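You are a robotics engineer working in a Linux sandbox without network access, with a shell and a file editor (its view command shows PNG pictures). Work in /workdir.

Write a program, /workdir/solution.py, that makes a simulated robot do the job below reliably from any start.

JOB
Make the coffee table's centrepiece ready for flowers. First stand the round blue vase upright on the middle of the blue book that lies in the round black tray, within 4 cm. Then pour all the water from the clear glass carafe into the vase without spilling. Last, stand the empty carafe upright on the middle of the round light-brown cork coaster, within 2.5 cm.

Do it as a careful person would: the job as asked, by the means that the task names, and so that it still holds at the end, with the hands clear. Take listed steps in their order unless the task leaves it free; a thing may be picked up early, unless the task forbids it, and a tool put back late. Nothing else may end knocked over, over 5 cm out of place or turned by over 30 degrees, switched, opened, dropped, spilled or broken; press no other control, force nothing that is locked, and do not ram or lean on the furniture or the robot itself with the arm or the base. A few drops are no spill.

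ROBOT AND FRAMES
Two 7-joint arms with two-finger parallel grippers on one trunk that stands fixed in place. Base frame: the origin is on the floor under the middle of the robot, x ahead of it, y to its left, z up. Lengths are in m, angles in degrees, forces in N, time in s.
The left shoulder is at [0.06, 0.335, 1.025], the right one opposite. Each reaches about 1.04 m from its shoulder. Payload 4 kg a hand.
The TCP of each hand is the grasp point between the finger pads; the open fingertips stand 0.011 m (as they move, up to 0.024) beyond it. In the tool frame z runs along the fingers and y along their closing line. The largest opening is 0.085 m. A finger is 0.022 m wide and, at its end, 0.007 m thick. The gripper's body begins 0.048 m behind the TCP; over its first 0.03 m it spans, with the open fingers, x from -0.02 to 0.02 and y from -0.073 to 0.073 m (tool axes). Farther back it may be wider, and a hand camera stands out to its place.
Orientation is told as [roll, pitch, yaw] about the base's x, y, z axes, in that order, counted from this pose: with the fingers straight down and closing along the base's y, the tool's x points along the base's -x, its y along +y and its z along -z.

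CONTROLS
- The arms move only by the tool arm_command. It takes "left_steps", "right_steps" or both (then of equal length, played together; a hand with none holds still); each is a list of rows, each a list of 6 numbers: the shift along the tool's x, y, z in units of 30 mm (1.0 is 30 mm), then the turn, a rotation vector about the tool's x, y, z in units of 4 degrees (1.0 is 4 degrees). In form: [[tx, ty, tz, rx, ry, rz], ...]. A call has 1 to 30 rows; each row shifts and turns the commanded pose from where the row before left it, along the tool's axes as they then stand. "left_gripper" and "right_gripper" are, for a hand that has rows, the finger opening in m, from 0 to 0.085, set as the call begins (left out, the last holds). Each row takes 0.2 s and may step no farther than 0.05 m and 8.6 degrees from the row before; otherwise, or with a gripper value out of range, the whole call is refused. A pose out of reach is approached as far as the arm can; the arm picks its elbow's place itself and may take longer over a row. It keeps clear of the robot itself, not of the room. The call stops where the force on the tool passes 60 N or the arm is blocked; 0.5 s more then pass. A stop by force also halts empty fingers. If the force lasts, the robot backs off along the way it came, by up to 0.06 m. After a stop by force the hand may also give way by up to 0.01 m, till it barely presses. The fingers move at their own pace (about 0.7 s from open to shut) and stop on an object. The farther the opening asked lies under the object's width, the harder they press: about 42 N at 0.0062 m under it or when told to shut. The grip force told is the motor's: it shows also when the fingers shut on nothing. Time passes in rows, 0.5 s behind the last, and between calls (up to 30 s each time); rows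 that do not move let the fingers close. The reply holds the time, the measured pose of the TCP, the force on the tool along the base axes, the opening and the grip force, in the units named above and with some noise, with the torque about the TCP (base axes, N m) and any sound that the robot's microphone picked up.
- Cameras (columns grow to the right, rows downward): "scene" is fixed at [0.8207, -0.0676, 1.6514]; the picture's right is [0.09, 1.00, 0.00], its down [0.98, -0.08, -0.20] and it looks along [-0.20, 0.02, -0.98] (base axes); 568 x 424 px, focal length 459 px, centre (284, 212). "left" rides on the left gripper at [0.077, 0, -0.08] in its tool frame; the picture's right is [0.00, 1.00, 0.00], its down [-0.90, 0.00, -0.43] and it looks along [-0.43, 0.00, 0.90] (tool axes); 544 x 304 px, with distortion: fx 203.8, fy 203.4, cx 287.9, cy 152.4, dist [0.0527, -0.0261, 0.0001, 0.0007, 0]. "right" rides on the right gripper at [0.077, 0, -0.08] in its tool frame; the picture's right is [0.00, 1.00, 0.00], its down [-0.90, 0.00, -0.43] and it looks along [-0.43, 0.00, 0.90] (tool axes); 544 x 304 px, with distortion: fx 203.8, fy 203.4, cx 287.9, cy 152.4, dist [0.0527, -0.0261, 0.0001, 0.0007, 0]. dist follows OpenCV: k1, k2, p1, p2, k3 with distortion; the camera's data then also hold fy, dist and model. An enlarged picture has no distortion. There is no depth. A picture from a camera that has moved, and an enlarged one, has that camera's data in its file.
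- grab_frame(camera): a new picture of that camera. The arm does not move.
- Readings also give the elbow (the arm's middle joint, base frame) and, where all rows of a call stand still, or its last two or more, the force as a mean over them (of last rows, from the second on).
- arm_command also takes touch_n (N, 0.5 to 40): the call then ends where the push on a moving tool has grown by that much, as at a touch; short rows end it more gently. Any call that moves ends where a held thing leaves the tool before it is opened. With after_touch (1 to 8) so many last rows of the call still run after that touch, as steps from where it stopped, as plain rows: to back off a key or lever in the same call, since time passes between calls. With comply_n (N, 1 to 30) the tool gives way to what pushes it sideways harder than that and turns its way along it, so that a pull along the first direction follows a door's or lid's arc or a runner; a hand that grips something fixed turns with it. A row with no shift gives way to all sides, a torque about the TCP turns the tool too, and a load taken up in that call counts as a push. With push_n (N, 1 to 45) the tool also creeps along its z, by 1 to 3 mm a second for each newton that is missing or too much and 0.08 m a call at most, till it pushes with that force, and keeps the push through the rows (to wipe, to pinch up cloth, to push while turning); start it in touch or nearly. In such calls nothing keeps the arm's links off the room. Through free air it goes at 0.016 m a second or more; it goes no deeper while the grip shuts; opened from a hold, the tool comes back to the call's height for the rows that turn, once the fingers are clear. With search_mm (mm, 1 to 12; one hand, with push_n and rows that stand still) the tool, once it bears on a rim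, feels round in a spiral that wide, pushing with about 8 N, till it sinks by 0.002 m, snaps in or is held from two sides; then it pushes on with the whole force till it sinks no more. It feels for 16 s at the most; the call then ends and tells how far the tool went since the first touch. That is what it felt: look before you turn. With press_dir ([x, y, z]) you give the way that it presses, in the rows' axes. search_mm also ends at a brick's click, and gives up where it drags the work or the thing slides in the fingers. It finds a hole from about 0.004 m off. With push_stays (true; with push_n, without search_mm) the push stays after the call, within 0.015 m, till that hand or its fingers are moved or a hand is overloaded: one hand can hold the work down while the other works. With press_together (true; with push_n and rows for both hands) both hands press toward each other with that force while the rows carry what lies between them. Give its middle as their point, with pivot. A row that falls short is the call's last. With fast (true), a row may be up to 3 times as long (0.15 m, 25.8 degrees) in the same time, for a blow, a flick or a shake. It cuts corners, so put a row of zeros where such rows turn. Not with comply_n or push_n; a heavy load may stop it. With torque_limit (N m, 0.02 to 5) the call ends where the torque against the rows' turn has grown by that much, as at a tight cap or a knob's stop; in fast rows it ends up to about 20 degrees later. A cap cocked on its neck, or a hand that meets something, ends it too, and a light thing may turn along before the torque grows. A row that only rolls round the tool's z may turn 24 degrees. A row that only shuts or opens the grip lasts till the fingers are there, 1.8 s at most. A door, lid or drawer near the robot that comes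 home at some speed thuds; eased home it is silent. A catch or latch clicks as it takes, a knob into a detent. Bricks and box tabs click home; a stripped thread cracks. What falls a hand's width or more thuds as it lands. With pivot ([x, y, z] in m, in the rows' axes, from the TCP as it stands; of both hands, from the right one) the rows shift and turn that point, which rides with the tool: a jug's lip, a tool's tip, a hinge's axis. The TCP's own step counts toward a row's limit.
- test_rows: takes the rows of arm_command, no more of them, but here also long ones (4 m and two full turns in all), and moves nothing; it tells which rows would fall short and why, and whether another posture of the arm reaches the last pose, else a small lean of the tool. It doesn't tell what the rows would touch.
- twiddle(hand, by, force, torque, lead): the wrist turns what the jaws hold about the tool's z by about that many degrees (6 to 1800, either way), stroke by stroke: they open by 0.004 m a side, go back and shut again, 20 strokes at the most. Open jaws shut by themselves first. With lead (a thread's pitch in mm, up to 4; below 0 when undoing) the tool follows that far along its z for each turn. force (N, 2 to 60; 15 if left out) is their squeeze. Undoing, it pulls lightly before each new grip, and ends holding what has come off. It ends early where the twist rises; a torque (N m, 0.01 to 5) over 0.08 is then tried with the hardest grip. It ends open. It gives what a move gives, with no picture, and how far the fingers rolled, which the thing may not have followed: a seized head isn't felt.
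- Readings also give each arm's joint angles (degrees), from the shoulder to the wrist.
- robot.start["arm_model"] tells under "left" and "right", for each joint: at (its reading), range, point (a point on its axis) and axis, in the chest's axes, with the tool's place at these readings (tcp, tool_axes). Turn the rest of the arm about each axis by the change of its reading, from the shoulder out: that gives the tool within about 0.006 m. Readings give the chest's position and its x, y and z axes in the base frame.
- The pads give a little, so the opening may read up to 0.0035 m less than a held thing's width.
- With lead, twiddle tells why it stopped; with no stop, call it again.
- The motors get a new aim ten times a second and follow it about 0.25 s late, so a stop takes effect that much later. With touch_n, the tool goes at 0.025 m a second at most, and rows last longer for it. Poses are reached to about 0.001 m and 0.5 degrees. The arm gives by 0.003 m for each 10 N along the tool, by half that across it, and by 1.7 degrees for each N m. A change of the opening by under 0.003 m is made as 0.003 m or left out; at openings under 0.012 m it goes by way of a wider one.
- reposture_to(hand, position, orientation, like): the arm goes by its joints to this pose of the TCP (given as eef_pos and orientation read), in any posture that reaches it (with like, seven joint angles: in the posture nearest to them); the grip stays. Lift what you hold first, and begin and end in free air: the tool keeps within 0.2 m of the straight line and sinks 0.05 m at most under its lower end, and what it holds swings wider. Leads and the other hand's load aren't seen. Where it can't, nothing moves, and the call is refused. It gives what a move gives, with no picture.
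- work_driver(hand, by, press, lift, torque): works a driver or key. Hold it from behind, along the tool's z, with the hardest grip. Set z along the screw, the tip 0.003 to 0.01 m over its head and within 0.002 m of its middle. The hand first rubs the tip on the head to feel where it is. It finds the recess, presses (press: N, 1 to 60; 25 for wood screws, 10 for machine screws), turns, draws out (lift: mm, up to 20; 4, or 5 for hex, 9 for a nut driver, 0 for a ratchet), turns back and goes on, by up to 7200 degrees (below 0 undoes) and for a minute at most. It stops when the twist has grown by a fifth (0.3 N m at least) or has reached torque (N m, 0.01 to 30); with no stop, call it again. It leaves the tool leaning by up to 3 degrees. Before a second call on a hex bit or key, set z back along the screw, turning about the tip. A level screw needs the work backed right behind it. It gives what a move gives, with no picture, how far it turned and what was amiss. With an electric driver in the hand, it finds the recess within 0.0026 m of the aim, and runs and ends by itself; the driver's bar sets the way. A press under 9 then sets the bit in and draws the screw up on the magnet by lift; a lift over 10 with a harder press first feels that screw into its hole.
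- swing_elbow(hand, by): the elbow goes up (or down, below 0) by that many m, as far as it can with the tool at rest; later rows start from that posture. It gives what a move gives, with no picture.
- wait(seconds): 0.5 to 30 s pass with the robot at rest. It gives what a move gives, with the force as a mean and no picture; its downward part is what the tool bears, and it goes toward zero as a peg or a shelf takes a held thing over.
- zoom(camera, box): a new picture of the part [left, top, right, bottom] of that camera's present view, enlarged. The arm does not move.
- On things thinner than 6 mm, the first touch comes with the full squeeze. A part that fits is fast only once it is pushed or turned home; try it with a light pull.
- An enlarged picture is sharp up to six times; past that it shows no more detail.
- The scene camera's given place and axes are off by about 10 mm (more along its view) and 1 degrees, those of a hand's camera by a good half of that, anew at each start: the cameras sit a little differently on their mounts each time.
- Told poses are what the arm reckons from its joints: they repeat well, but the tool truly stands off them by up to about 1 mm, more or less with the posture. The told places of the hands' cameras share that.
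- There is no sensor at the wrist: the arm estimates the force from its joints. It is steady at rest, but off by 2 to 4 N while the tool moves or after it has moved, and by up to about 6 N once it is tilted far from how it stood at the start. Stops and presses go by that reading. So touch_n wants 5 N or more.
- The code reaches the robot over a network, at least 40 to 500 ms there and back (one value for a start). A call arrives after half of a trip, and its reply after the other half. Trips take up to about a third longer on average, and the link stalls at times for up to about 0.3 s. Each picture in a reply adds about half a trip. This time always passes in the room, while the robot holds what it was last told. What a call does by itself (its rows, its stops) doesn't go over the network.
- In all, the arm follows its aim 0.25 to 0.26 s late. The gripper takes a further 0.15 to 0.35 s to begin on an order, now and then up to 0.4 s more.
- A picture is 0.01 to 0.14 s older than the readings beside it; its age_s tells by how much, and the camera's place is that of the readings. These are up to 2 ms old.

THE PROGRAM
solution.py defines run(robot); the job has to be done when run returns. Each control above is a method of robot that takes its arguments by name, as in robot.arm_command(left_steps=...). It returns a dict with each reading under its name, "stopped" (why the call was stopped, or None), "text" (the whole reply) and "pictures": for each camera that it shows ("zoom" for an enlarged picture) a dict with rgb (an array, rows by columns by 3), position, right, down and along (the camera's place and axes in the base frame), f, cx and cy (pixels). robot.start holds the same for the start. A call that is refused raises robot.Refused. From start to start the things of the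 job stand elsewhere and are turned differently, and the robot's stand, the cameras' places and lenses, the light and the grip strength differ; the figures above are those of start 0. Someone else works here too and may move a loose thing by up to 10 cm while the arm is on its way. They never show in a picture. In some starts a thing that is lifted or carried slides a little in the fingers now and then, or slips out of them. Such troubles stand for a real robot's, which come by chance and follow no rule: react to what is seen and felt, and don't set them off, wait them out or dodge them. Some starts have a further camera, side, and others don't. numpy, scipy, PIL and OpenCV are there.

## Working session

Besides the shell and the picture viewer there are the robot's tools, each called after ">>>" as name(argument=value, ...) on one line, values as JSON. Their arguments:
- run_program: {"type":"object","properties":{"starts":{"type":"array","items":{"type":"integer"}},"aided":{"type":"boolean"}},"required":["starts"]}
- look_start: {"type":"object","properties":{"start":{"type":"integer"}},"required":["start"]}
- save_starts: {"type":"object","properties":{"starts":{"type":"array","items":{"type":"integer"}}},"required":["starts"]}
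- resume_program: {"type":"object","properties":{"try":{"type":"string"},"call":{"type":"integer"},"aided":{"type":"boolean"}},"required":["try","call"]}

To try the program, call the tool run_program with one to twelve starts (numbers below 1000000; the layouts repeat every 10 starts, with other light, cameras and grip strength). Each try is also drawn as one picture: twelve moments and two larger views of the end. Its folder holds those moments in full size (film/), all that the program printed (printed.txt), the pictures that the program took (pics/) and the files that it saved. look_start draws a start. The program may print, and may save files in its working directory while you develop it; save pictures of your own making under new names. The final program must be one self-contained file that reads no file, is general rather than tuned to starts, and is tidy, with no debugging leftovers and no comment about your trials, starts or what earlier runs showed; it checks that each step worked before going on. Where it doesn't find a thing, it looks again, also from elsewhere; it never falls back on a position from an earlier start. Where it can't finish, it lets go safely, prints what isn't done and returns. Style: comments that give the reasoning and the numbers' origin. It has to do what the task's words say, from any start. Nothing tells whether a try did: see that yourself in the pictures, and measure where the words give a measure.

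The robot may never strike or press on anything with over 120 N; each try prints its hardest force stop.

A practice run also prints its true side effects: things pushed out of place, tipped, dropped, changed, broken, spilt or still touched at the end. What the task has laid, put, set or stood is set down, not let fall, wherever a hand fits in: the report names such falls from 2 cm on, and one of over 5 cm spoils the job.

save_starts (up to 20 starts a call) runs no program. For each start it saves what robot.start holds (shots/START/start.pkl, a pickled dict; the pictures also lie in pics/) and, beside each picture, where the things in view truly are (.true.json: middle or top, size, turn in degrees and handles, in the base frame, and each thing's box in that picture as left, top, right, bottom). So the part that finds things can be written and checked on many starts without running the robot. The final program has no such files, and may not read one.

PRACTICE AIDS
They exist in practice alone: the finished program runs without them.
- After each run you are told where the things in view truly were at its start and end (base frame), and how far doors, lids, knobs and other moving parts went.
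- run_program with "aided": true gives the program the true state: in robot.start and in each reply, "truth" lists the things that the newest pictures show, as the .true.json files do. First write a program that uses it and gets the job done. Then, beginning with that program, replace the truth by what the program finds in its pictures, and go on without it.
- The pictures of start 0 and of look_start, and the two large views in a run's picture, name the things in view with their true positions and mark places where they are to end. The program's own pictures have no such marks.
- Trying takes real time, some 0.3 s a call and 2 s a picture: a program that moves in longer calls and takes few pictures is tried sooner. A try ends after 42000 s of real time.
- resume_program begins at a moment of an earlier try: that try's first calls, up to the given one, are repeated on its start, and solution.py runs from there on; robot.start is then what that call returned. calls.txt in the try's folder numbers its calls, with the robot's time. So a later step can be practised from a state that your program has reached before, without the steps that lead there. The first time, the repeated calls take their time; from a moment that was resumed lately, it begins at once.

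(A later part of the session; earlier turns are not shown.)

View /workdir/dev/m1.png

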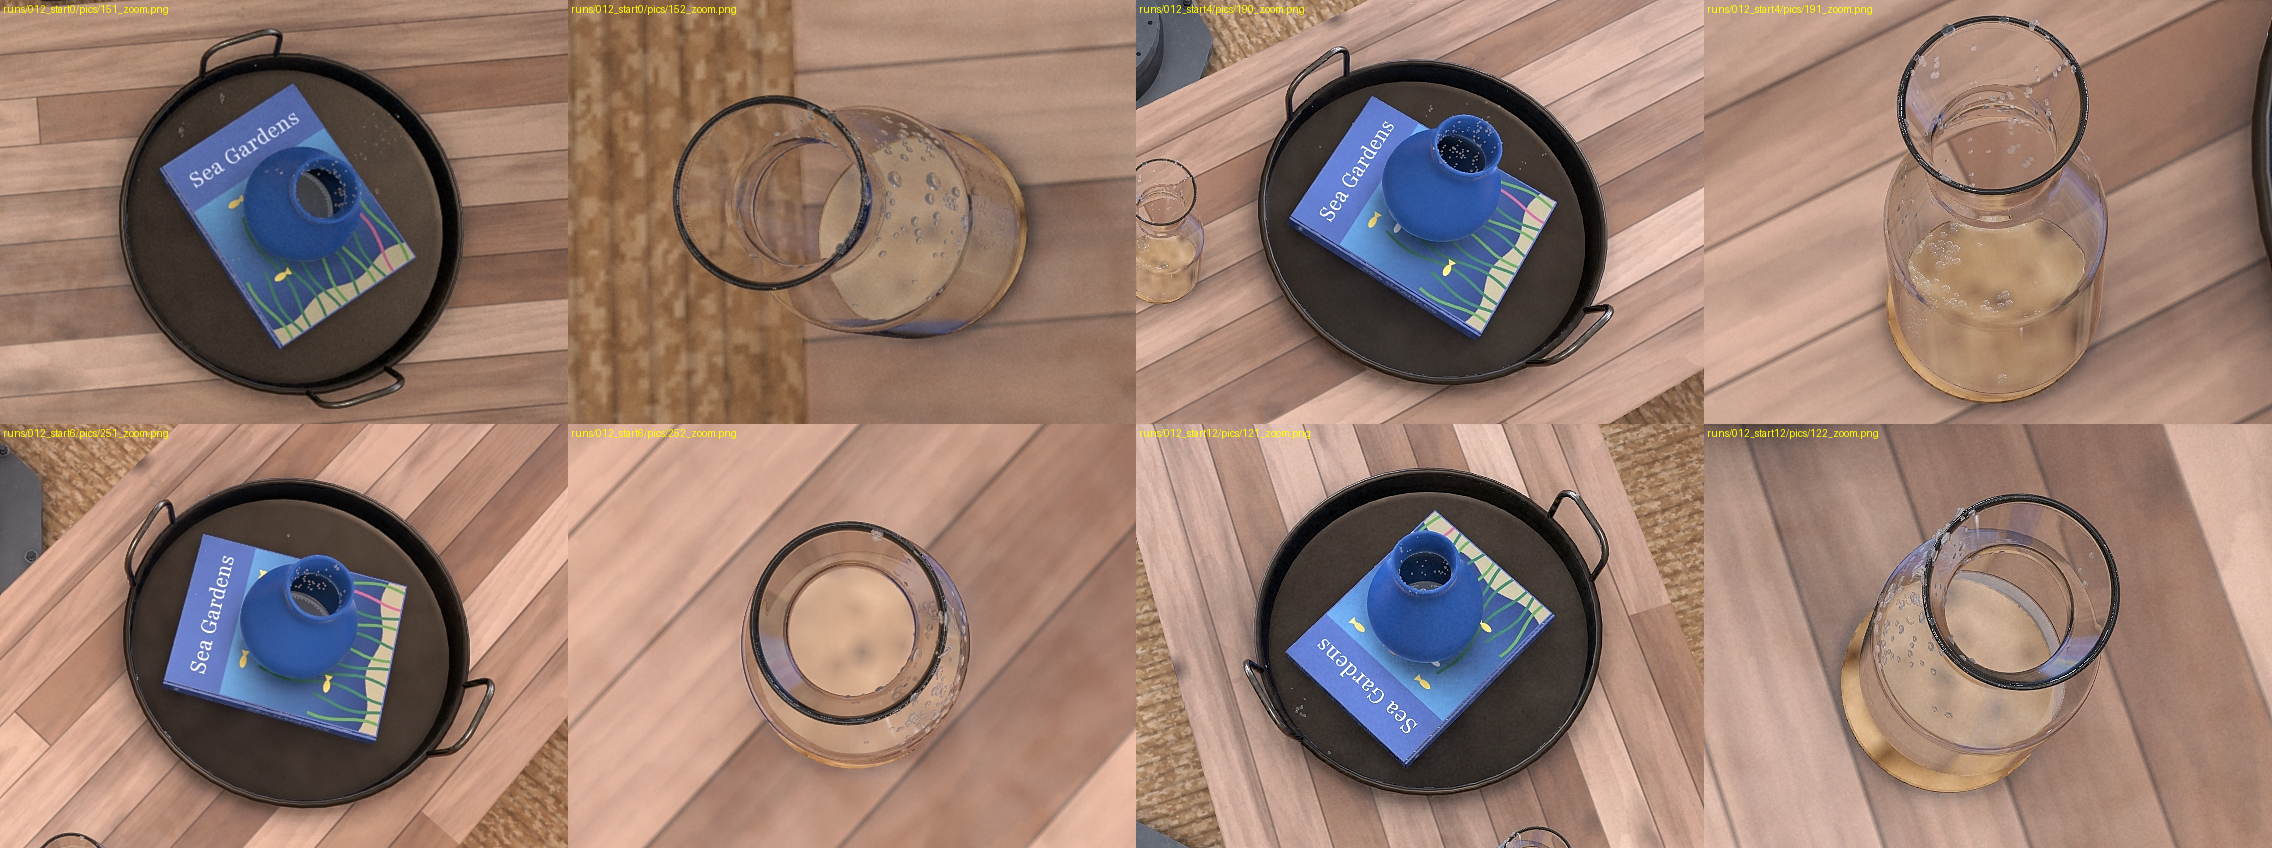

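```bash
cd /workdir && wc -l src/*.py && cat src/a_head.py src/b_vision.py
```

```text
  101 src/a_head.py
  342 src/b_vision.py
  227 src/c_arm.py
  123 src/d_room.py
  403 src/e_job.py
 1196 total
"""Stand the vase on the book, pour the carafe into it, stand the carafe on the coaster.

Things are found by matching their known outlines to the pictures.  The fixed cameras give
their rough places; the camera of the working hand, calibrated on that hand's own finger
pads, gives the last millimetres and tells how a vessel sits in the grip.  Both vessels are
round and are taken by the neck, so the hand's heading is free at every step and is chosen
for reach and clearance.

Lengths are in m and angles in degrees.  A thing's place is the middle of its underside.
A pose is a 4 x 4 matrix in the base frame.
"""
import itertools

import cv2
import numpy as np
from scipy.optimize import least_squares
from scipy.spatial.transform import Rotation

UP = np.array([0.0, 0.0, 1.0])
HANDS = ("left", "right")

# Sizes of the furniture and of the things.  The outlines (height, radius) of the two
# vessels were measured in side views.
TABLE_Z = 0.43
BOOK_Z = TABLE_Z + 0.005            # the tray's floor is 5 mm thick
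BOOK_SIZE = (0.27, 0.21, 0.022)
TRAY_HEIGHT = 0.121                 # to the top of its handles
COASTER_RADIUS, COASTER_HEIGHT = 0.05, 0.006
OUTLINE = {
    "vase": np.array([(0, .036), (.015, .044), (.035, .056), (.055, .065), (.075, .0685),
                      (.09, .066), (.1, .062), (.12, .052), (.14, .0415), (.155, .034),
                      (.162, .033), (.17, .034), (.19, .037)]),
    "carafe": np.array([(0, .047), (.01, .049), (.11, .049), (.125, .046), (.15, .038),
                        (.18, .028), (.197, .027), (.215, .029), (.25, .037)]),
}
HEIGHT = {"vase": 0.19, "carafe": 0.25, "book": BOOK_SIZE[2], "coaster": COASTER_HEIGHT}
RIM_RADIUS = 0.0365                 # outside, the same on both vessels
# Height of the grasp: the waist of the neck, where the flare above keeps it from sliding.
NECK = {"vase": 0.168, "carafe": 0.198}


class Trouble(Exception):
    """A step did not work out; the job is taken up again from what is then seen."""


# ---------------------------------------------------------------------------- geometry

def pose(position, axes=np.eye(3)):
    result = np.eye(4)
    result[:3, :3], result[:3, 3] = axes, position
    return result


def shifted(frame, shift):
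    return pose(frame[:3, 3] + shift, frame[:3, :3])


def carried(frames, points):
    """Points given in each of the frames (..., 4, 4), in base coordinates (..., n, 3)."""
    return points @ np.swapaxes(frames[..., :3, :3], -1, -2) + frames[..., None, :3, 3]


def turn(axis, angle):
    return Rotation.from_rotvec(np.asarray(axis) * angle, degrees=True).as_matrix()


def level(heading):
    """The level unit vector(s) of a heading."""
    a = np.radians(heading)
    return np.stack([np.cos(a), np.sin(a), np.zeros_like(a)], -1)


def heading_of(vector):
    return np.degrees(np.arctan2(vector[1], vector[0]))


def apart(a, b):
    """Level distance between two places."""
    return float(np.hypot(a[0] - b[0], a[1] - b[1]))


def tilt_of(frame):
    return float(np.degrees(np.arccos(np.clip(frame[2, 2], -1, 1))))


def difference(a, b):
    """Distance and angle between two poses."""
    angle = Rotation.from_matrix(a[:3, :3].T @ b[:3, :3]).magnitude()
    return np.linalg.norm(b[:3, 3] - a[:3, 3]), np.degrees(angle)


def ring(radius, height, count=48):
    return radius * level(np.arange(count) * 360 / count) + height * UP


def lattice(spans, step):
    """All points of a grid about zero that reaches +-spans."""
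    counts = np.round(np.asarray(spans) / step).astype(int)
    axes = [np.arange(-n, n + 1) * step for n in counts]
    return np.stack(np.meshgrid(*axes, indexing="ij"), -1).reshape(-1, len(axes))


# ------------------------------------------------------------------------------ vision

# The hand camera's nominal place and its axes (right, down, along) in the tool frame.
MOUNT = np.array([0.077, 0.0, -0.08])
MOUNT_AXES = turn([0, 1, 0], -25.5) @ turn(UP, 90)


class View:
    """A picture with its camera.  Colours are kept as logarithms, so that differences
    between them depend neither on the light nor on the camera's colour cast."""

    def __init__(self, picture):
        self.picture = picture
        self.position = np.array(picture["position"], float)
        told = np.array([picture[key] for key in ("right", "down", "along")], float)
        self.axes = Rotation.from_matrix(told.T).as_matrix()
        self.rgb = np.asarray(picture["rgb"], np.float32)
        self.size = np.array(self.rgb.shape[1::-1])
        self.blurred = {}

    def project(self, points):
        c = self.picture
        x, y, z = np.moveaxis((points - self.position) @ self.axes, -1, 0)
        z = np.maximum(z, 1e-3)
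        x, y = x / z, y / z
        if c.get("dist") is not None:
            k1, k2, p1, p2, k3 = c["dist"]
            x, y = np.clip(x, -3, 3), np.clip(y, -3, 3)
            r = np.minimum(x * x + y * y, 2.6)   # beyond the picture the polynomial folds back
            gain = 1 + r * (k1 + r * (k2 + r * k3))
            x, y = (x * gain + 2 * p1 * x * y + p2 * (r + 2 * x * x),
                    y * gain + p1 * (r + 2 * y * y) + 2 * p2 * x * y)
        return np.stack([c["f"] * x + c["cx"], c.get("fy", c["f"]) * y + c["cy"]], -1)

    def shows(self, points):
        pixels = self.project(points)
        return np.all((pixels > 0) & (pixels < self.size), -1)

    def pixel_size(self, point):
        return max((point - self.position) @ self.axes[:, 2], 0.04) / self.picture["f"]

    def colours(self, points, blur):
        """Log red, green and blue at points (m, n, 3); NaN outside the picture."""
        sigma = 0.6 * 1.5 ** round(np.log(max(blur, 0.6) / 0.6) / np.log(1.5))
        if sigma not in self.blurred:
            # The 12 grey levels keep the grain of dark parts from looking like edges.
            self.blurred[sigma] = np.log(cv2.GaussianBlur(self.rgb, (0, 0), sigma) + 12)
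        pixels = (self.project(points) - 0.5).astype(np.float32)
        found = cv2.remap(self.blurred[sigma], pixels, None, cv2.INTER_LINEAR,
                          borderValue=(np.nan,) * 3)
        return np.moveaxis(found, -1, 0)


def light(colours):
    return colours.mean(0)


def blue(colours):
    return colours[2] - colours[0]


def yellow(colours):
    """High on cork, low on the pinkish wood."""
    return colours[1] - 0.35 * colours[0] - 0.65 * colours[2]


def vote(contrast, full):
    """Mean evidence (-1 to 1) along an outline.  It levels off at the contrast `full`, so
    that a short strong edge of something else cannot outweigh a whole faint outline."""
    return np.nan_to_num(np.tanh(contrast / full)).mean(-1)


def in_batches(score, candidates):
    return np.concatenate([score(candidates[i:i + 4000]) for i in range(0, len(candidates), 4000)])


def climb(score, start, spans, step, finest):
    """Coarse-to-fine grid search of score(candidates, step); gives the best and its score."""
    best, spans = np.asarray(start, float), np.asarray(spans, float)
    while True:
        candidates = best + lattice(spans, step)
        scores = in_batches(lambda batch: score(batch, step), candidates)
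        best = candidates[np.argmax(scores)]
        if step <= finest:
            return best, float(scores.max())
        spans, step = np.where(spans > 0, 1.5 * step, 0), step / 2


def vase_contour(eye):
    """Points, with outward normals, where rays from `eye` graze a vase at the origin."""
    heights, radii = OUTLINE["vase"].T
    z = np.linspace(0.005, 0.188, 500)
    r = np.convolve(np.interp(np.pad(z, 12, "reflect", reflect_type="odd"), heights, radii),
                    np.ones(25) / 25, "valid")
    slope = np.gradient(r, z)
    cosine = (r + slope * (eye[2] - z)) / max(np.hypot(*eye[:2]), 1e-6)
    # Seen from above the contour runs round the belly, seen from the side it runs upward:
    # take points evenly both in angle and in height.
    belly = np.flatnonzero((z > 0.03) & (z < 0.105))
    grazing = [(i, np.degrees(np.arccos(cosine[i]))) for i in range(0, len(z), 25)
               if abs(cosine[i]) < 1]
    for angle in np.arange(5, 180, 10):
        crossings = np.flatnonzero(np.diff(np.sign(cosine[belly] - np.cos(np.radians(angle)))))
        grazing += [(belly[i], angle) for i in crossings[:1]]
    points, normals = list(ring(RIM_RADIUS, 0.189, 36)), list(ring(1, 0, 36))
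    for (i, angle), side in itertools.product(grazing, (1, -1)):
        outward = level(heading_of(eye) + side * angle)
        point = r[i] * outward + z[i] * UP
        if not behind_mouth(point, eye, RIM_RADIUS + 0.001):
            points.append(point)
            normals.append((outward - slope[i] * UP) / np.hypot(1, slope[i]))
    return np.array(points), np.array(normals)


def behind_mouth(points, eye, radius):
    """Whether the rays to these points pass the vase's top within `radius` of its axis."""
    share = (HEIGHT["vase"] - points[..., 2:]) / (eye[2] - points[..., 2:] + 1e-9)
    return np.linalg.norm((points + share * (eye - points))[..., :2], axis=-1) < radius


def match_vase(view, places, step):
    """A blue body that stands out along its contour, and a dark throat."""
    middle = places.mean(0)
    eye, pixel = view.position - middle, view.pixel_size(middle + 0.17 * UP)
    gap = max(step, 1.2 * pixel)

    def at(points):
        return view.colours(places[:, None] + points, 0.5 * gap / pixel)

    points, normals = vase_contour(eye)
    inside, outside = at(points - gap * normals), at(points + gap * normals)
    # The vase is bluer than wood and tray, and darker than the blue book.
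    contour = np.maximum(blue(inside) - blue(outside), outside[1] - inside[1])
    contour *= np.clip(blue(inside) / 0.3, 0, 1)
    # The dark ends at the narrowest of the neck, or at the rim where that hides the neck.
    neck, outward = ring(0.027, 0.16), ring(1, 0)
    throat = np.where(behind_mouth(neck, eye, 0.0325)[:, None], neck, ring(0.0325, 0.19))
    dark = at(throat + gap * outward)[2] - at(throat - gap * outward)[2]
    return 0.6 * vote(contour, 0.6) + 0.4 * vote(dark, 0.6)


def match_rim(view, centres, outward, step):
    """The carafe's rim: the cut edge of its 3 mm wall shows as a dark line."""
    pixel = view.pixel_size(centres.mean(0))
    gap = max(0.0015 + 1.5 * pixel, 1.5 * step)
    inner, line, outer = (light(view.colours(centres[:, None] + (0.035 + d) * outward,
                                             max(0.5 * step, 0.0005) / pixel))
                          for d in (-gap, 0, gap))
    return vote(np.maximum(np.minimum(inner, outer) - line, -0.03), 0.25)


def water_contrast(view, places):
    """How much greyer than its surroundings the water in the carafe's foot is."""
    blur = 0.003 / view.pixel_size(places.mean(0))
    inside, outside = (blue(view.colours(places[:, None] + ring(r, 0.027, 24), blur))
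                       for r in (0.033, 0.062))
    return vote(inside - outside, 0.12)


def match_carafe(view, places, step):
    return match_rim(view, places + HEIGHT["carafe"] * UP, ring(1, 0, 72), step)


def all_round(contrast):
    """The weaker of each two opposite points of a ring: a straight edge scores nothing."""
    return np.minimum(*np.split(contrast, 2, axis=-1))


def match_coaster(view, places, step):
    """A disc yellower than the wood on all sides; the rug has much the same colour."""
    pixel = view.pixel_size(places.mean(0))
    gap = max(step, 1.5 * pixel, 0.002)
    core, inside, outside = (
        yellow(view.colours(places[:, None] + ring(r, COASTER_HEIGHT), 0.5 * gap / pixel))
        for r in (0.025, COASTER_RADIUS - gap, COASTER_RADIUS + gap))
    return (0.3 * vote(inside - outside, 0.15)
            + 0.7 * vote(all_round(np.minimum(core, inside) - outside), 0.06))


def match_book(view, candidates, step):
    """A bright oblong on the black tray.  Candidates are x, y and the turn, the turn as the
    arc that it makes at 0.15 m, so that one grid step suits all three."""
    places = np.c_[candidates[:, :2], np.full(len(candidates), BOOK_Z + BOOK_SIZE[2])]
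    pixel = view.pixel_size(places.mean(0))
    gap = max(step, 1.5 * pixel)
    run, ends = np.linspace(-0.9, 0.9, 12), np.ones(12)
    edge = np.concatenate([np.c_[run, ends], np.c_[run, -ends], np.c_[ends, run], np.c_[-ends, run]])
    yaw = np.degrees(candidates[:, 2] / 0.15)
    axes = np.stack([level(yaw), level(yaw + 90)], 1)
    inside, outside = (
        view.colours(places[:, None] + edge * (np.array(BOOK_SIZE[:2]) / 2 + d) @ axes,
                     0.5 * gap / pixel)[2] for d in (-gap, gap))
    return vote(inside - outside, 0.8)


def glimpse(view, name, places):
    """A cheap sign of a thing, for sweeping the whole table."""
    blur = 0.004 / view.pixel_size(places.mean(0))

    def at(radius, height):
        return view.colours(places[:, None] + ring(radius, height, 16), blur)

    if name == "vase":
        body = at(0.047, 0.13)
        return (vote(blue(body) - 0.3, 0.3)
                + vote(np.minimum(body[2] - at(0.008, 0.18)[2], blue(body)), 0.6)
                + vote(blue(body) - blue(at(0.1, 0.075)), 0.6))
    if name == "book":
        cover = at(0.09, BOOK_SIZE[2])
        return vote(blue(cover) - 0.1, 0.3) + vote(cover[2] - at(0.18, 0)[2], 0.8)
    if name == "coaster":
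        return vote(all_round(yellow(at(0.036, 0)) - yellow(at(0.062, 0))), 0.06)
    return (match_rim(view, places + HEIGHT[name] * UP, ring(1, 0, 24), 0.003)
            + 0.3 * water_contrast(view, places))


def fit(view, name, guess, reach, rise=0.0):
    """The best place within `reach` (and `rise` in height) of a guess, and its score."""
    pixel = view.pixel_size(guess + HEIGHT[name] * UP)
    if name == "book":
        def score(candidates, step):
            return match_book(view, candidates, step)
        best, quality = climb(score, [*guess[:2], 0], [reach, reach, 0.24], 0.012, 0.001)
        return np.array([*best[:2], BOOK_Z]), quality
    match, step = {"vase": (match_vase, 0.004), "carafe": (match_carafe, 0.002),
                   "coaster": (match_coaster, 0.005)}[name]
    return climb(lambda places, s: match(view, places, s), guess, [reach, reach, rise],
                 step, max(pixel / 3, 0.00025))


def sweep(view, name, middle, spans):
    """The likeliest places of a thing in a region, best first, each with its score."""
    places = middle + lattice([*spans, 0], 0.003 if name == "carafe" else 0.008)
    places = places[view.shows(places + HEIGHT[name] * UP)]
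    if not len(places):
        return []
    signs = in_batches(lambda batch: glimpse(view, name, batch), places)
    found = []
    for _ in range(3):
        peak = places[np.argmax(signs)]
        found.append(fit(view, name, peak, {"book": 0.05, "carafe": 0.008}.get(name, 0.025)))
        signs[np.linalg.norm(places - peak, axis=1) < 0.04] = -9
    return sorted(found, key=lambda item: -item[1])


def slid(name, changes):
    """A vessel's poses after slides in the grip: x, y, z, and its lean toward x and y about
    the neck.  A lean is the arc that it makes at 0.06 m, so that one step suits all five."""
    frames = np.tile(np.eye(4), (len(changes), 1, 1))
    turns = np.c_[-changes[:, 4], changes[:, 3], np.zeros(len(changes))] / 0.06
    frames[:, :3, :3] = Rotation.from_rotvec(turns).as_matrix()
    frames[:, :3, 3] = changes[:, :3] + NECK[name] * (UP - frames[:, :3, 2])
    return frames


def match_held(view, name, frames, step):
    """The hand's camera looks down into a held vessel.  The rim tells where it is; rings
    deeper inside tell how it leans."""
    def across(points, width, offsets=(-1, 1)):
        middle = points.mean(0)
        pixel = view.pixel_size(middle)
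        doubt = step * max(1, abs(middle[2] - NECK[name]) / 0.06)
        gap = max(width + 1.5 * pixel, doubt)
        return [view.colours(carried(frames, points + d * gap * ring(1, 0)), 0.5 * doubt / pixel)
                for d in offsets]

    if name == "vase":
        (rim, beyond), (throat, flare), (floor, wall) = (
            across(ring(r, z), 0.0004) for r, z in ((0.037, 0.1895), (0.028, 0.16), (0.038, 0.008)))
        # The floor's edge counts only where the dark wall, not the flare, is next to it.
        in_sight = np.clip((flare[2].mean(-1, keepdims=True) - wall[2]) / 0.4 - 1, 0, 1)
        return (vote(np.maximum(blue(rim) - blue(beyond), 0), 1.0) + vote(flare[2] - throat[2], 0.6)
                + vote(in_sight * (floor[1] - wall[1]), 0.4)) / 3
    # The neck shows as a dark line where the rays graze it, which is lower on the far side.
    neck = ring(0.0265, 0.185)
    neck[:, 2] -= 0.3 * neck[:, 0]
    total = 0
    for points, width in ((ring(0.0357, 0.25), 0.001), (neck, 0.002)):
        inner, line, outer = map(light, across(points, width, (-1, 0, 1)))
        total = total + vote(np.maximum(np.minimum(inner, outer) - line, -0.03), 0.25) / 2
    return total


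def fit_hold(picture, mount, name, hold):
    """A held vessel's pose in the tool frame, starting from `hold`, and the match's score."""
    view, inward = View(picture), np.linalg.inv(hold)
    view.position, view.axes = carried(inward, mount)[0], inward[:3, :3] @ MOUNT_AXES

    def refined(change, step):
        for _ in range(40):
            changes = change + lattice([step] * 5, step)
            scores = match_held(view, name, slid(name, changes), step)
            if scores.max() > scores[len(scores) // 2]:
                change = changes[np.argmax(scores)]
            elif step > 0.0003:
                step /= 2
            else:
                break
        return hold @ slid(name, change[None])[0], float(scores.max())

    # The pads keep the neck centred along y.  The carafe's waist also keeps it from leaning
    # that way; the vase's neck is too straight for that.
    step, sideways = (0.003, 0.006) if name == "vase" else (0.002, 0)
    slides = lattice([0.014, 0, 0.018, 0.014, sideways], step)
    likeliest = slides[np.argsort(-match_held(view, name, slid(name, slides), step))[:4]]
    return max((refined(change, 0.001) for change in (np.zeros(5), *likeliest)),
               key=lambda found: found[1])


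def find_mount(pictures):
    """The hand camera's true place in the tool frame, from where the open pads show.

    The told place is off by some 5 mm, which is all the room that the open fingers leave
    beside the vase.  Each edge is given by its ends and the way from its dark to its
    bright side: the pad against the room, and the pad's bright metal back.
    """
    inner, back, outer, side, tip, root = 0.0425, 0.0438, 0.05, 0.011, 0.011, -0.0265
    edges = [((-side, inner, -0.02), (-side, inner, 0.009), (0, -1, 0)),
             ((-0.009, inner, tip), (0.009, inner, tip), (0, -1, 0)),
             ((side, 0.0435, tip), (side, 0.049, tip), (0.8, 0, 0.6)),
             ((side, back, -0.024), (side, back, 0.008), (0, 1, 0)),
             ((side, 0.045, root), (side, 0.049, root), (0.7, 0, 0.7)),
             ((side, outer, -0.024), (side, outer, -0.004), (0, -1, 0))]
    points = np.concatenate([np.linspace(a, b, 6) for a, b, _ in edges])
    normals = np.repeat([n for _, _, n in edges], 6, 0)
    points, normals = (np.concatenate([a, a * [1, -1, 1]]) for a in (points, normals))
    views = [View(picture) for picture in pictures]
    for view in views:
        view.position, view.axes = np.zeros(3), MOUNT_AXES

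    def score(mounts, step):
        gap, pixel = max(step, 0.0007), 0.0005
        total = 0
        for view in views:
            dark, bright = (light(view.colours(points + d * normals - mounts[:, None],
                                               0.5 * gap / pixel)) for d in (-gap, gap))
            total = total + vote(bright - dark, 0.5)
        return total / len(views)

    return climb(score, MOUNT, [0.0195] * 3, 0.0015, 0.0002)
```

```bash
cd /workdir && cat src/c_arm.py src/d_room.py
```

```text
# -------------------------------------------------------------------------------- arms

OPEN = 0.085
LEAST_WIDTH = 0.04                  # fingers nearer than this have neither neck between them
# Most that a row (0.2 s) may shift and turn the tool.
BRISK, STEADY, GENTLE = (0.04, 7.0), (0.025, 4.0), (0.01, 2.0)
# Balls (x, y, z, radius; tool frame) that cover the open fingers, palm, wrist and cameras.
HAND_BALLS = np.array([(0, y * side, z, r) for side in (1, -1) for y, z, r in
                       [(.047, 0, .016), (.055, -.04, .022), (.05, -.085, .026)]]
                      + [(0, 0, -.095, .04), (0, 0, -.15, .048), (0, 0, -.22, .048),
                         (.082, 0, -.091, .024), (.06, 0, -.15, .045), (-.047, 0, -.105, .028)])
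OUT_OF_REACH = 100.0                # cost of a way that cannot be gone


def tool_axes(heading, dip):
    """Fingers along `heading`, `dip` below level, closing level, with the camera on top."""
    return turn(UP, heading) @ turn([0, 1, 0], 90 + dip) @ turn(UP, 180)


def resample(ways, shares, pace):
    """Poses at the given shares (0 to 1) of each of the ways (m, n, 4, 4), and the ways'
    lengths in rows at that pace."""
    count = len(ways)
    shifts = np.diff(ways[..., :3, 3], axis=1)
    turns = np.swapaxes(ways[:, :-1, :3, :3], -1, -2) @ ways[:, 1:, :3, :3]
    turns = Rotation.from_matrix(turns.reshape(-1, 3, 3)).as_rotvec().reshape(count, -1, 3)
    rows = 1e-9 + np.maximum(np.linalg.norm(shifts, axis=-1) / pace[0],
                             np.degrees(np.linalg.norm(turns, axis=-1)) / pace[1])
    ends = np.cumsum(rows, 1)
    wanted = ends[:, -1:] * shares
    leg = np.arange(count)[:, None], (wanted[..., None] > ends[:, None, :-1]).sum(-1)
    part = (1 - (ends[leg] - wanted) / rows[leg])[..., None]
    poses = ways[leg]
    poses[..., :3, 3] += part * shifts[leg]
    poses[..., :3, :3] = poses[..., :3, :3] @ Rotation.from_rotvec(
        (part * turns[leg]).reshape(-1, 3)).as_matrix().reshape(count, -1, 3, 3)
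    return poses, ends[:, -1]


def rows_through(poses):
    """The rows of arm_command that lead from the first pose through the others."""
    steps = np.linalg.inv(poses[:-1]) @ poses[1:]
    turns = Rotation.from_matrix(steps[:, :3, :3]).as_rotvec(degrees=True)
    return np.c_[steps[:, :3, 3] / 0.03, turns / 4].tolist()


def gap_to(name, place, points):
    """Distance from points to a standing vessel, taken as a stack of discs."""
    away = np.linalg.norm(points[..., :2] - place[:2], axis=-1)
    gap = np.full(away.shape, np.inf)
    for height in np.linspace(0, HEIGHT[name], 12):
        radius = np.interp(height, *OUTLINE[name].T)
        gap = np.minimum(gap, np.hypot(np.maximum(away - radius, 0),
                                       points[..., 2] - place[2] - height))
    return gap


class Arm:
    def __init__(self, robot, hand):
        self.robot, self.hand, self.reply = robot, hand, robot.start
        self.side = 1 if hand == "left" else -1
        self.mount = MOUNT
        self.held = None            # the name of the vessel in the grip
        self.hold = None            # its pose in the tool frame; its x is the hand's heading
        self.seat = None            # that pose as the fingers closed
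        model = robot.start["arm_model"][hand]
        chest = pose(robot.start["chest position"], np.transpose(robot.start["chest axes"]))
        self.zero, self.limits = np.array(model["at"]), np.transpose(model["range"])
        self.pivots = carried(chest, np.array(model["point"]))
        axes = np.array(model["axis"]) @ chest[:3, :3].T
        self.axes = axes / np.linalg.norm(axes, axis=1, keepdims=True)
        self.tool = chest @ pose(model["tcp"], np.transpose(model["tool_axes"]))
        self.shoulder = self.pivots[1]

    def read(self, key):
        return np.array(self.reply[f"{self.hand}_{key}"], float)

    @property
    def pose(self):
        told = Rotation.from_euler("xyz", self.read("orientation"), degrees=True).as_matrix()
        return pose(self.read("eef_pos"), told @ np.diag([-1.0, 1.0, -1.0]))

    def headings(self, place, spread=90, step=15):
        """Headings to try at a place, about the line from the shoulder."""
        return heading_of(place - self.shoulder) + np.arange(-spread, spread + 1, step)

    # Planning

    def forward(self, joints):
        """Tool poses, joint points and joint axes for joint angles (m, 7)."""
        frame = np.tile(np.eye(4), (len(joints), 1, 1))
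        points, axes = [], []
        for pivot, axis, angle in zip(self.pivots, self.axes, np.radians(joints - self.zero).T):
            points.append(frame[:, :3, :3] @ pivot + frame[:, :3, 3])
            axes.append(frame[:, :3, :3] @ axis)
            link = np.tile(np.eye(4), (len(joints), 1, 1))
            link[:, :3, :3] = Rotation.from_rotvec(angle[:, None] * axis).as_matrix()
            link[:, :3, 3] = pivot - link[:, :3, :3] @ pivot
            frame = frame @ link
        return frame @ self.tool, np.stack(points, 1), np.stack(axes, 1)

    def strain(self, joints):
        """How deep (0 to +-1) each joint is in the last 40 degrees before a stop."""
        return (joints - np.clip(joints, self.limits[0] + 40, self.limits[1] - 40)) / 40

    def follow(self, joints, goals):
        """Take joint angles (m, 7) to nearby poses by the least motion, leaning away from the
        stops, much as the robot does.  Gives the angles, the joint points and the miss."""
        for attempt in range(4):
            tool, points, axes = self.forward(joints)
            twist = Rotation.from_matrix(goals[:, :3, :3] @ np.swapaxes(tool[:, :3, :3], 1, 2))
            miss = np.c_[goals[:, :3, 3] - tool[:, :3, 3], 0.3 * twist.as_rotvec()]
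            if attempt == 3:
                return joints, points, np.linalg.norm(miss, axis=1)
            effect = np.concatenate([np.cross(axes, tool[:, None, :3, 3] - points), 0.3 * axes], 2)
            jacobian = np.swapaxes(effect, 1, 2)
            ease = -0.1 * (attempt == 0) * self.strain(joints)[..., None]
            change = ease + effect @ np.linalg.solve(jacobian @ effect + 2e-4 * np.eye(6),
                                                     miss[..., None] - jacobian @ ease)
            joints = np.clip(joints + np.clip(np.degrees(change[..., 0]), -25, 25), *self.limits)

    def costs(self, plans, obstacles):
        """Rate plans by nearness to joint stops, nearness to things, and length.  A plan is a
        list of legs, a leg a list of poses; `obstacles` has a {name: place} for each leg."""
        count = len(plans)
        joints = np.tile(self.read("joint angles"), (count, 1))
        here = np.tile(self.pose, (count, 1, 1, 1))
        balls = HAND_BALLS
        if self.held:
            skin = np.concatenate([ring(np.interp(z, *OUTLINE[self.held].T), z, 10)
                                   for z in (0, 0.075, 0.125)])
            balls = np.r_[balls, np.c_[carried(self.hold, skin), np.full(len(skin), 0.004)]]
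        radii = np.r_[balls[:, 3], [0.06] * 3]      # and the elbow, the forearm and the wrist
        total = np.zeros(count)
        for legs, things in zip(zip(*plans), obstacles):
            ways = np.concatenate([here, np.array(legs)], 1)
            rows = resample(ways, np.ones(1), BRISK)[1]
            steps = int(rows.max() / 1.3) + 1
            poses = resample(ways, np.arange(1, steps + 1) / steps, BRISK)[0]
            worst, gap = np.zeros(count), np.full(count, np.inf)
            for goals in np.swapaxes(poses, 0, 1):
                joints, points, miss = self.follow(joints, goals)
                worst = np.maximum(worst, (self.strain(joints) ** 2).sum(1)
                                   + (miss > 0.003) * OUT_OF_REACH * (0.1 + miss))
                body = np.concatenate([carried(goals, balls[:, :3]), points[:, 3:6]], 1)
                for name, place in things.items():
                    gap = np.minimum(gap, (gap_to(name, place, body) - radii).min(1))
            total += (worst + 0.01 * rows + 4 * np.clip(1 - gap / 0.06, 0, 1) ** 2
                      + OUT_OF_REACH * (gap < 0.006))
            here = ways[:, -1:]
        return total

    def can_go(self, way):
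        rows = rows_through(np.array([self.pose, *way]))
        try:
            reply = self.robot.test_rows(**{f"{self.hand}_steps": rows})
        except self.robot.Refused:
            return False
        return f"{self.hand} hand would fall short" not in reply

    def choose(self, plans, obstacles, extra=0.0):
        """The index of the cheapest plan that the robot itself says it can follow."""
        costs = self.costs(plans, obstacles) + extra
        for index in np.argsort(costs)[:40]:
            if costs[index] < OUT_OF_REACH and self.can_go(sum(plans[index], [])):
                return index
        raise Trouble(f"the {self.hand} arm finds no clear way")

    # Moving

    def command(self, rows, **options):
        self.reply = self.robot.arm_command(**{f"{self.hand}_steps": rows}, **options)
        if self.held and self.read("width") < LEAST_WIDTH:
            name, self.held = self.held, None
            raise Trouble(f"the {name} has slipped out of the fingers")
        return self.reply["stopped"]

    def move(self, way, pace, **options):
        """Go through the poses, easing in and out so that nothing sloshes or swings."""
        ways = np.array([[self.pose, *way]])
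        length = resample(ways, np.ones(1), pace)[1][0]
        calls = int(length / 27) + 1
        count = int(length / calls) + 3
        speeds = np.minimum(np.minimum(np.arange(count), np.arange(count)[::-1]) + 1, 3)
        for call in range(calls):
            poses = resample(ways, (call + np.cumsum(speeds) / speeds.sum()) / calls, pace)[0][0]
            stopped = self.command(rows_through(np.array([self.pose, *poses])), **options)
            distance, angle = difference(self.pose, poses[-1])
            if stopped or distance > 0.015 or angle > 4:
                raise Trouble(f"the {self.hand} hand did not get through: {stopped or 'short'}")

    def settle(self, goal):
        """Take out what is left of a move's error."""
        distance, angle = difference(self.pose, goal)
        if distance > 0.0015 or angle > 1:
            self.move([goal], GENTLE)

    def feel_down(self, depth, force):
        """Sink straight down.  True if something pushed back with that force on the way."""
        depths = np.linspace(0, depth, min(round(depth / 0.0015), 30) + 1)
        way = np.array([shifted(self.pose, -down * UP) for down in depths])
        return bool(self.command(rows_through(way), touch_n=force))

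    def grip(self, width):
        self.command([[0.0] * 6] * 2, **{f"{self.hand}_gripper": width})

    def park(self):
        """Hold the hand high and off to its own side, camera on top.  The joint angles asked
        for put the wrist joints mid-range, which leaves them room to pour either way."""
        for swing, reach in itertools.product((40, 25, 55), (0.6, 0.68)):
            goal = pose(self.shoulder + reach * level(self.side * swing) - 0.1 * UP,
                        tool_axes(self.side * (swing - 25), 35))
            if difference(self.pose, goal)[0] < 0.01:
                return
            angles = Rotation.from_matrix(goal[:3, :3] @ np.diag([-1.0, 1.0, -1.0]))
            try:
                self.reply = self.robot.reposture_to(
                    hand=self.hand, position=goal[:3, 3].tolist(),
                    orientation=angles.as_euler("xyz", degrees=True).tolist(),
                    like=[-swing, 40, 0, 115, 0, -35, 0])
            except self.robot.Refused:
                continue
            if not self.reply["stopped"]:
                return
        raise Trouble(f"the {self.hand} arm cannot get out of the way")


# -------------------------------------------------------------------- where things are

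# The part of the table's plane that the arms can work in: its middle and half its sides.
WORK_MIDDLE, WORK_SPANS = (0.68, 0.0), (0.45, 0.75)
# Scores that tell a thing from anything else in view (other things reach 0.25, a tray handle
# 0.39 as a rim; the thing itself 0.5 to 1), and the lower one that will do, partly hidden
# as it may be, at the very place where it is expected.
SURE = {"vase": 0.35, "book": 0.5, "carafe": 0.45, "coaster": 0.4}
LIKELY = 0.27
# Close to the hand an outline is long and nothing else resembles it (0.14 at most); in the
# grip even less (0.08), while the carafe's rim against the black tray falls to 0.25.
CLOSE_UP, IN_HAND = 0.22, 0.14
# The height of what a fit mostly goes by.
SEEN_AT = dict(HEIGHT, vase=0.13)


class Room:
    def __init__(self, robot, arms):
        self.robot, self.arms = robot, arms
        self.fixed = [name for name in ("scene", "side") if name in robot.start["pictures"]]
        self.corrections = {camera: np.zeros(6) for camera in self.fixed}
        self.anchors = {camera: [] for camera in self.fixed}    # (point, pixel, doubt in m)
        self.places = {}
        self.sightings = {}         # name: (fixed camera, pixel, the place it took that for)

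    def view(self, camera, picture=None, correction=None):
        """A view, by default a new one, with the camera's pose put right."""
        view = View(picture or self.robot.grab_frame(camera=camera)["pictures"][camera])
        if camera in self.arms:
            arm = self.arms[camera]
            view.position = arm.read("eef_pos") + view.axes @ MOUNT_AXES.T @ arm.mount
        else:
            correction = self.corrections[camera] if correction is None else correction
            view.position = view.position + correction[:3]
            view.axes = turn(correction[3:], 1) @ view.axes
        return view

    def search(self, view, name):
        """The thing's place if this view shows it for sure, else None."""
        middle = np.array([*WORK_MIDDLE, BOOK_Z if name == "book" else TABLE_Z])
        for place, score in sweep(view, name, middle, WORK_SPANS)[:1]:
            floor = self.floor_under(name, place)
            if floor != place[2]:
                place, score = fit(view, name, np.array([*place[:2], floor]), 0.04)
            if score > SURE[name]:
                return place
        return None

    def floor_under(self, name, place):
        if name == "book":
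            return BOOK_Z
        for base, reach in (("book", 0.16), ("coaster", COASTER_RADIUS)):
            if name in OUTLINE and base in self.places and apart(place, self.places[base]) < reach:
                return self.places[base][2] + HEIGHT[base]
        return TABLE_Z

    def anchor(self, camera, point, pixel, doubt):
        """Note that a fixed camera shows a known point at a pixel, and fit its pose anew.
        The told pose counts as good to 12 mm and 1 degree."""
        self.anchors[camera].append((point, pixel, doubt))
        points, pixels, doubts = (np.array(column) for column in zip(*self.anchors[camera]))

        def misfit(correction):
            view = self.view(camera, self.robot.start["pictures"][camera], correction)
            error = (view.project(points) - pixels) * view.pixel_size(point) / doubts[:, None]
            return np.r_[error.ravel(), correction[:3] / 0.012, correction[3:]]

        self.corrections[camera] = least_squares(misfit, self.corrections[camera]).x

    def calibrate(self):
        """From the pictures of the start, which are all of one moment: the hand cameras by
        their fingers, then the fixed cameras by what the hand cameras see."""
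        pictures = self.robot.start["pictures"]
        for hand, arm in self.arms.items():
            arm.mount = find_mount([pictures[hand]])[0]
        views = {camera: self.view(camera, pictures[camera]) for camera in (*self.fixed, *HANDS)}
        for name, camera in itertools.product(HEIGHT, self.fixed):
            rough = self.search(views[camera], name)
            if rough is None:
                continue
            pixel = views[camera].project(rough + SEEN_AT[name] * UP)
            for hand in HANDS:
                place, score = fit(views[hand], name, rough, 0.06)
                whole = views[hand].shows(place + ring(0.17 if name == "book" else 0.05, 0)).all()
                if score > SURE[name] and whole:
                    # Half a degree at the camera, and more where the ray falls flat.
                    ray = place + SEEN_AT[name] * UP - views[hand].position
                    self.anchor(camera, place + SEEN_AT[name] * UP, pixel,
                                0.01 * (ray @ ray) / abs(ray[2]))

    def measured(self, name, place):
        """Take a close look's result, and let the fixed camera learn from it."""
        camera, pixel, seen = self.sightings.pop(name, (None, None, None))
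        if camera and apart(seen, place) < 0.015:       # else it was moved in between
            self.anchor(camera, place + SEEN_AT[name] * UP, pixel, 0.0015)
        self.places[name] = place

    def look(self, names, cameras=None):
        """Look for these things, camera by camera.  Gives the names of those not seen."""
        missing = list(names)
        for camera in cameras or (*self.fixed, *HANDS):
            if not missing:
                break
            view = self.view(camera)
            for name in list(missing):
                place = self.search(view, name)
                if place is not None:
                    # Far hand views are the least exact: they only tell of real moves.
                    if camera in self.fixed:
                        pixel = view.project(place + SEEN_AT[name] * UP)
                        self.sightings[name], self.places[name] = (camera, pixel, place), place
                    elif name not in self.places or apart(place, self.places[name]) > 0.02:
                        self.places[name] = place
                elif name not in self.places or fit(view, name, self.places[name], 0.008)[1] < LIKELY:
                    continue
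                missing.remove(name)
        return missing

    def vessels(self, but=None):
        """What stands tall enough to be in a hand's way."""
        return {name: self.places[name] for name in OUTLINE if name != but and name in self.places}
```

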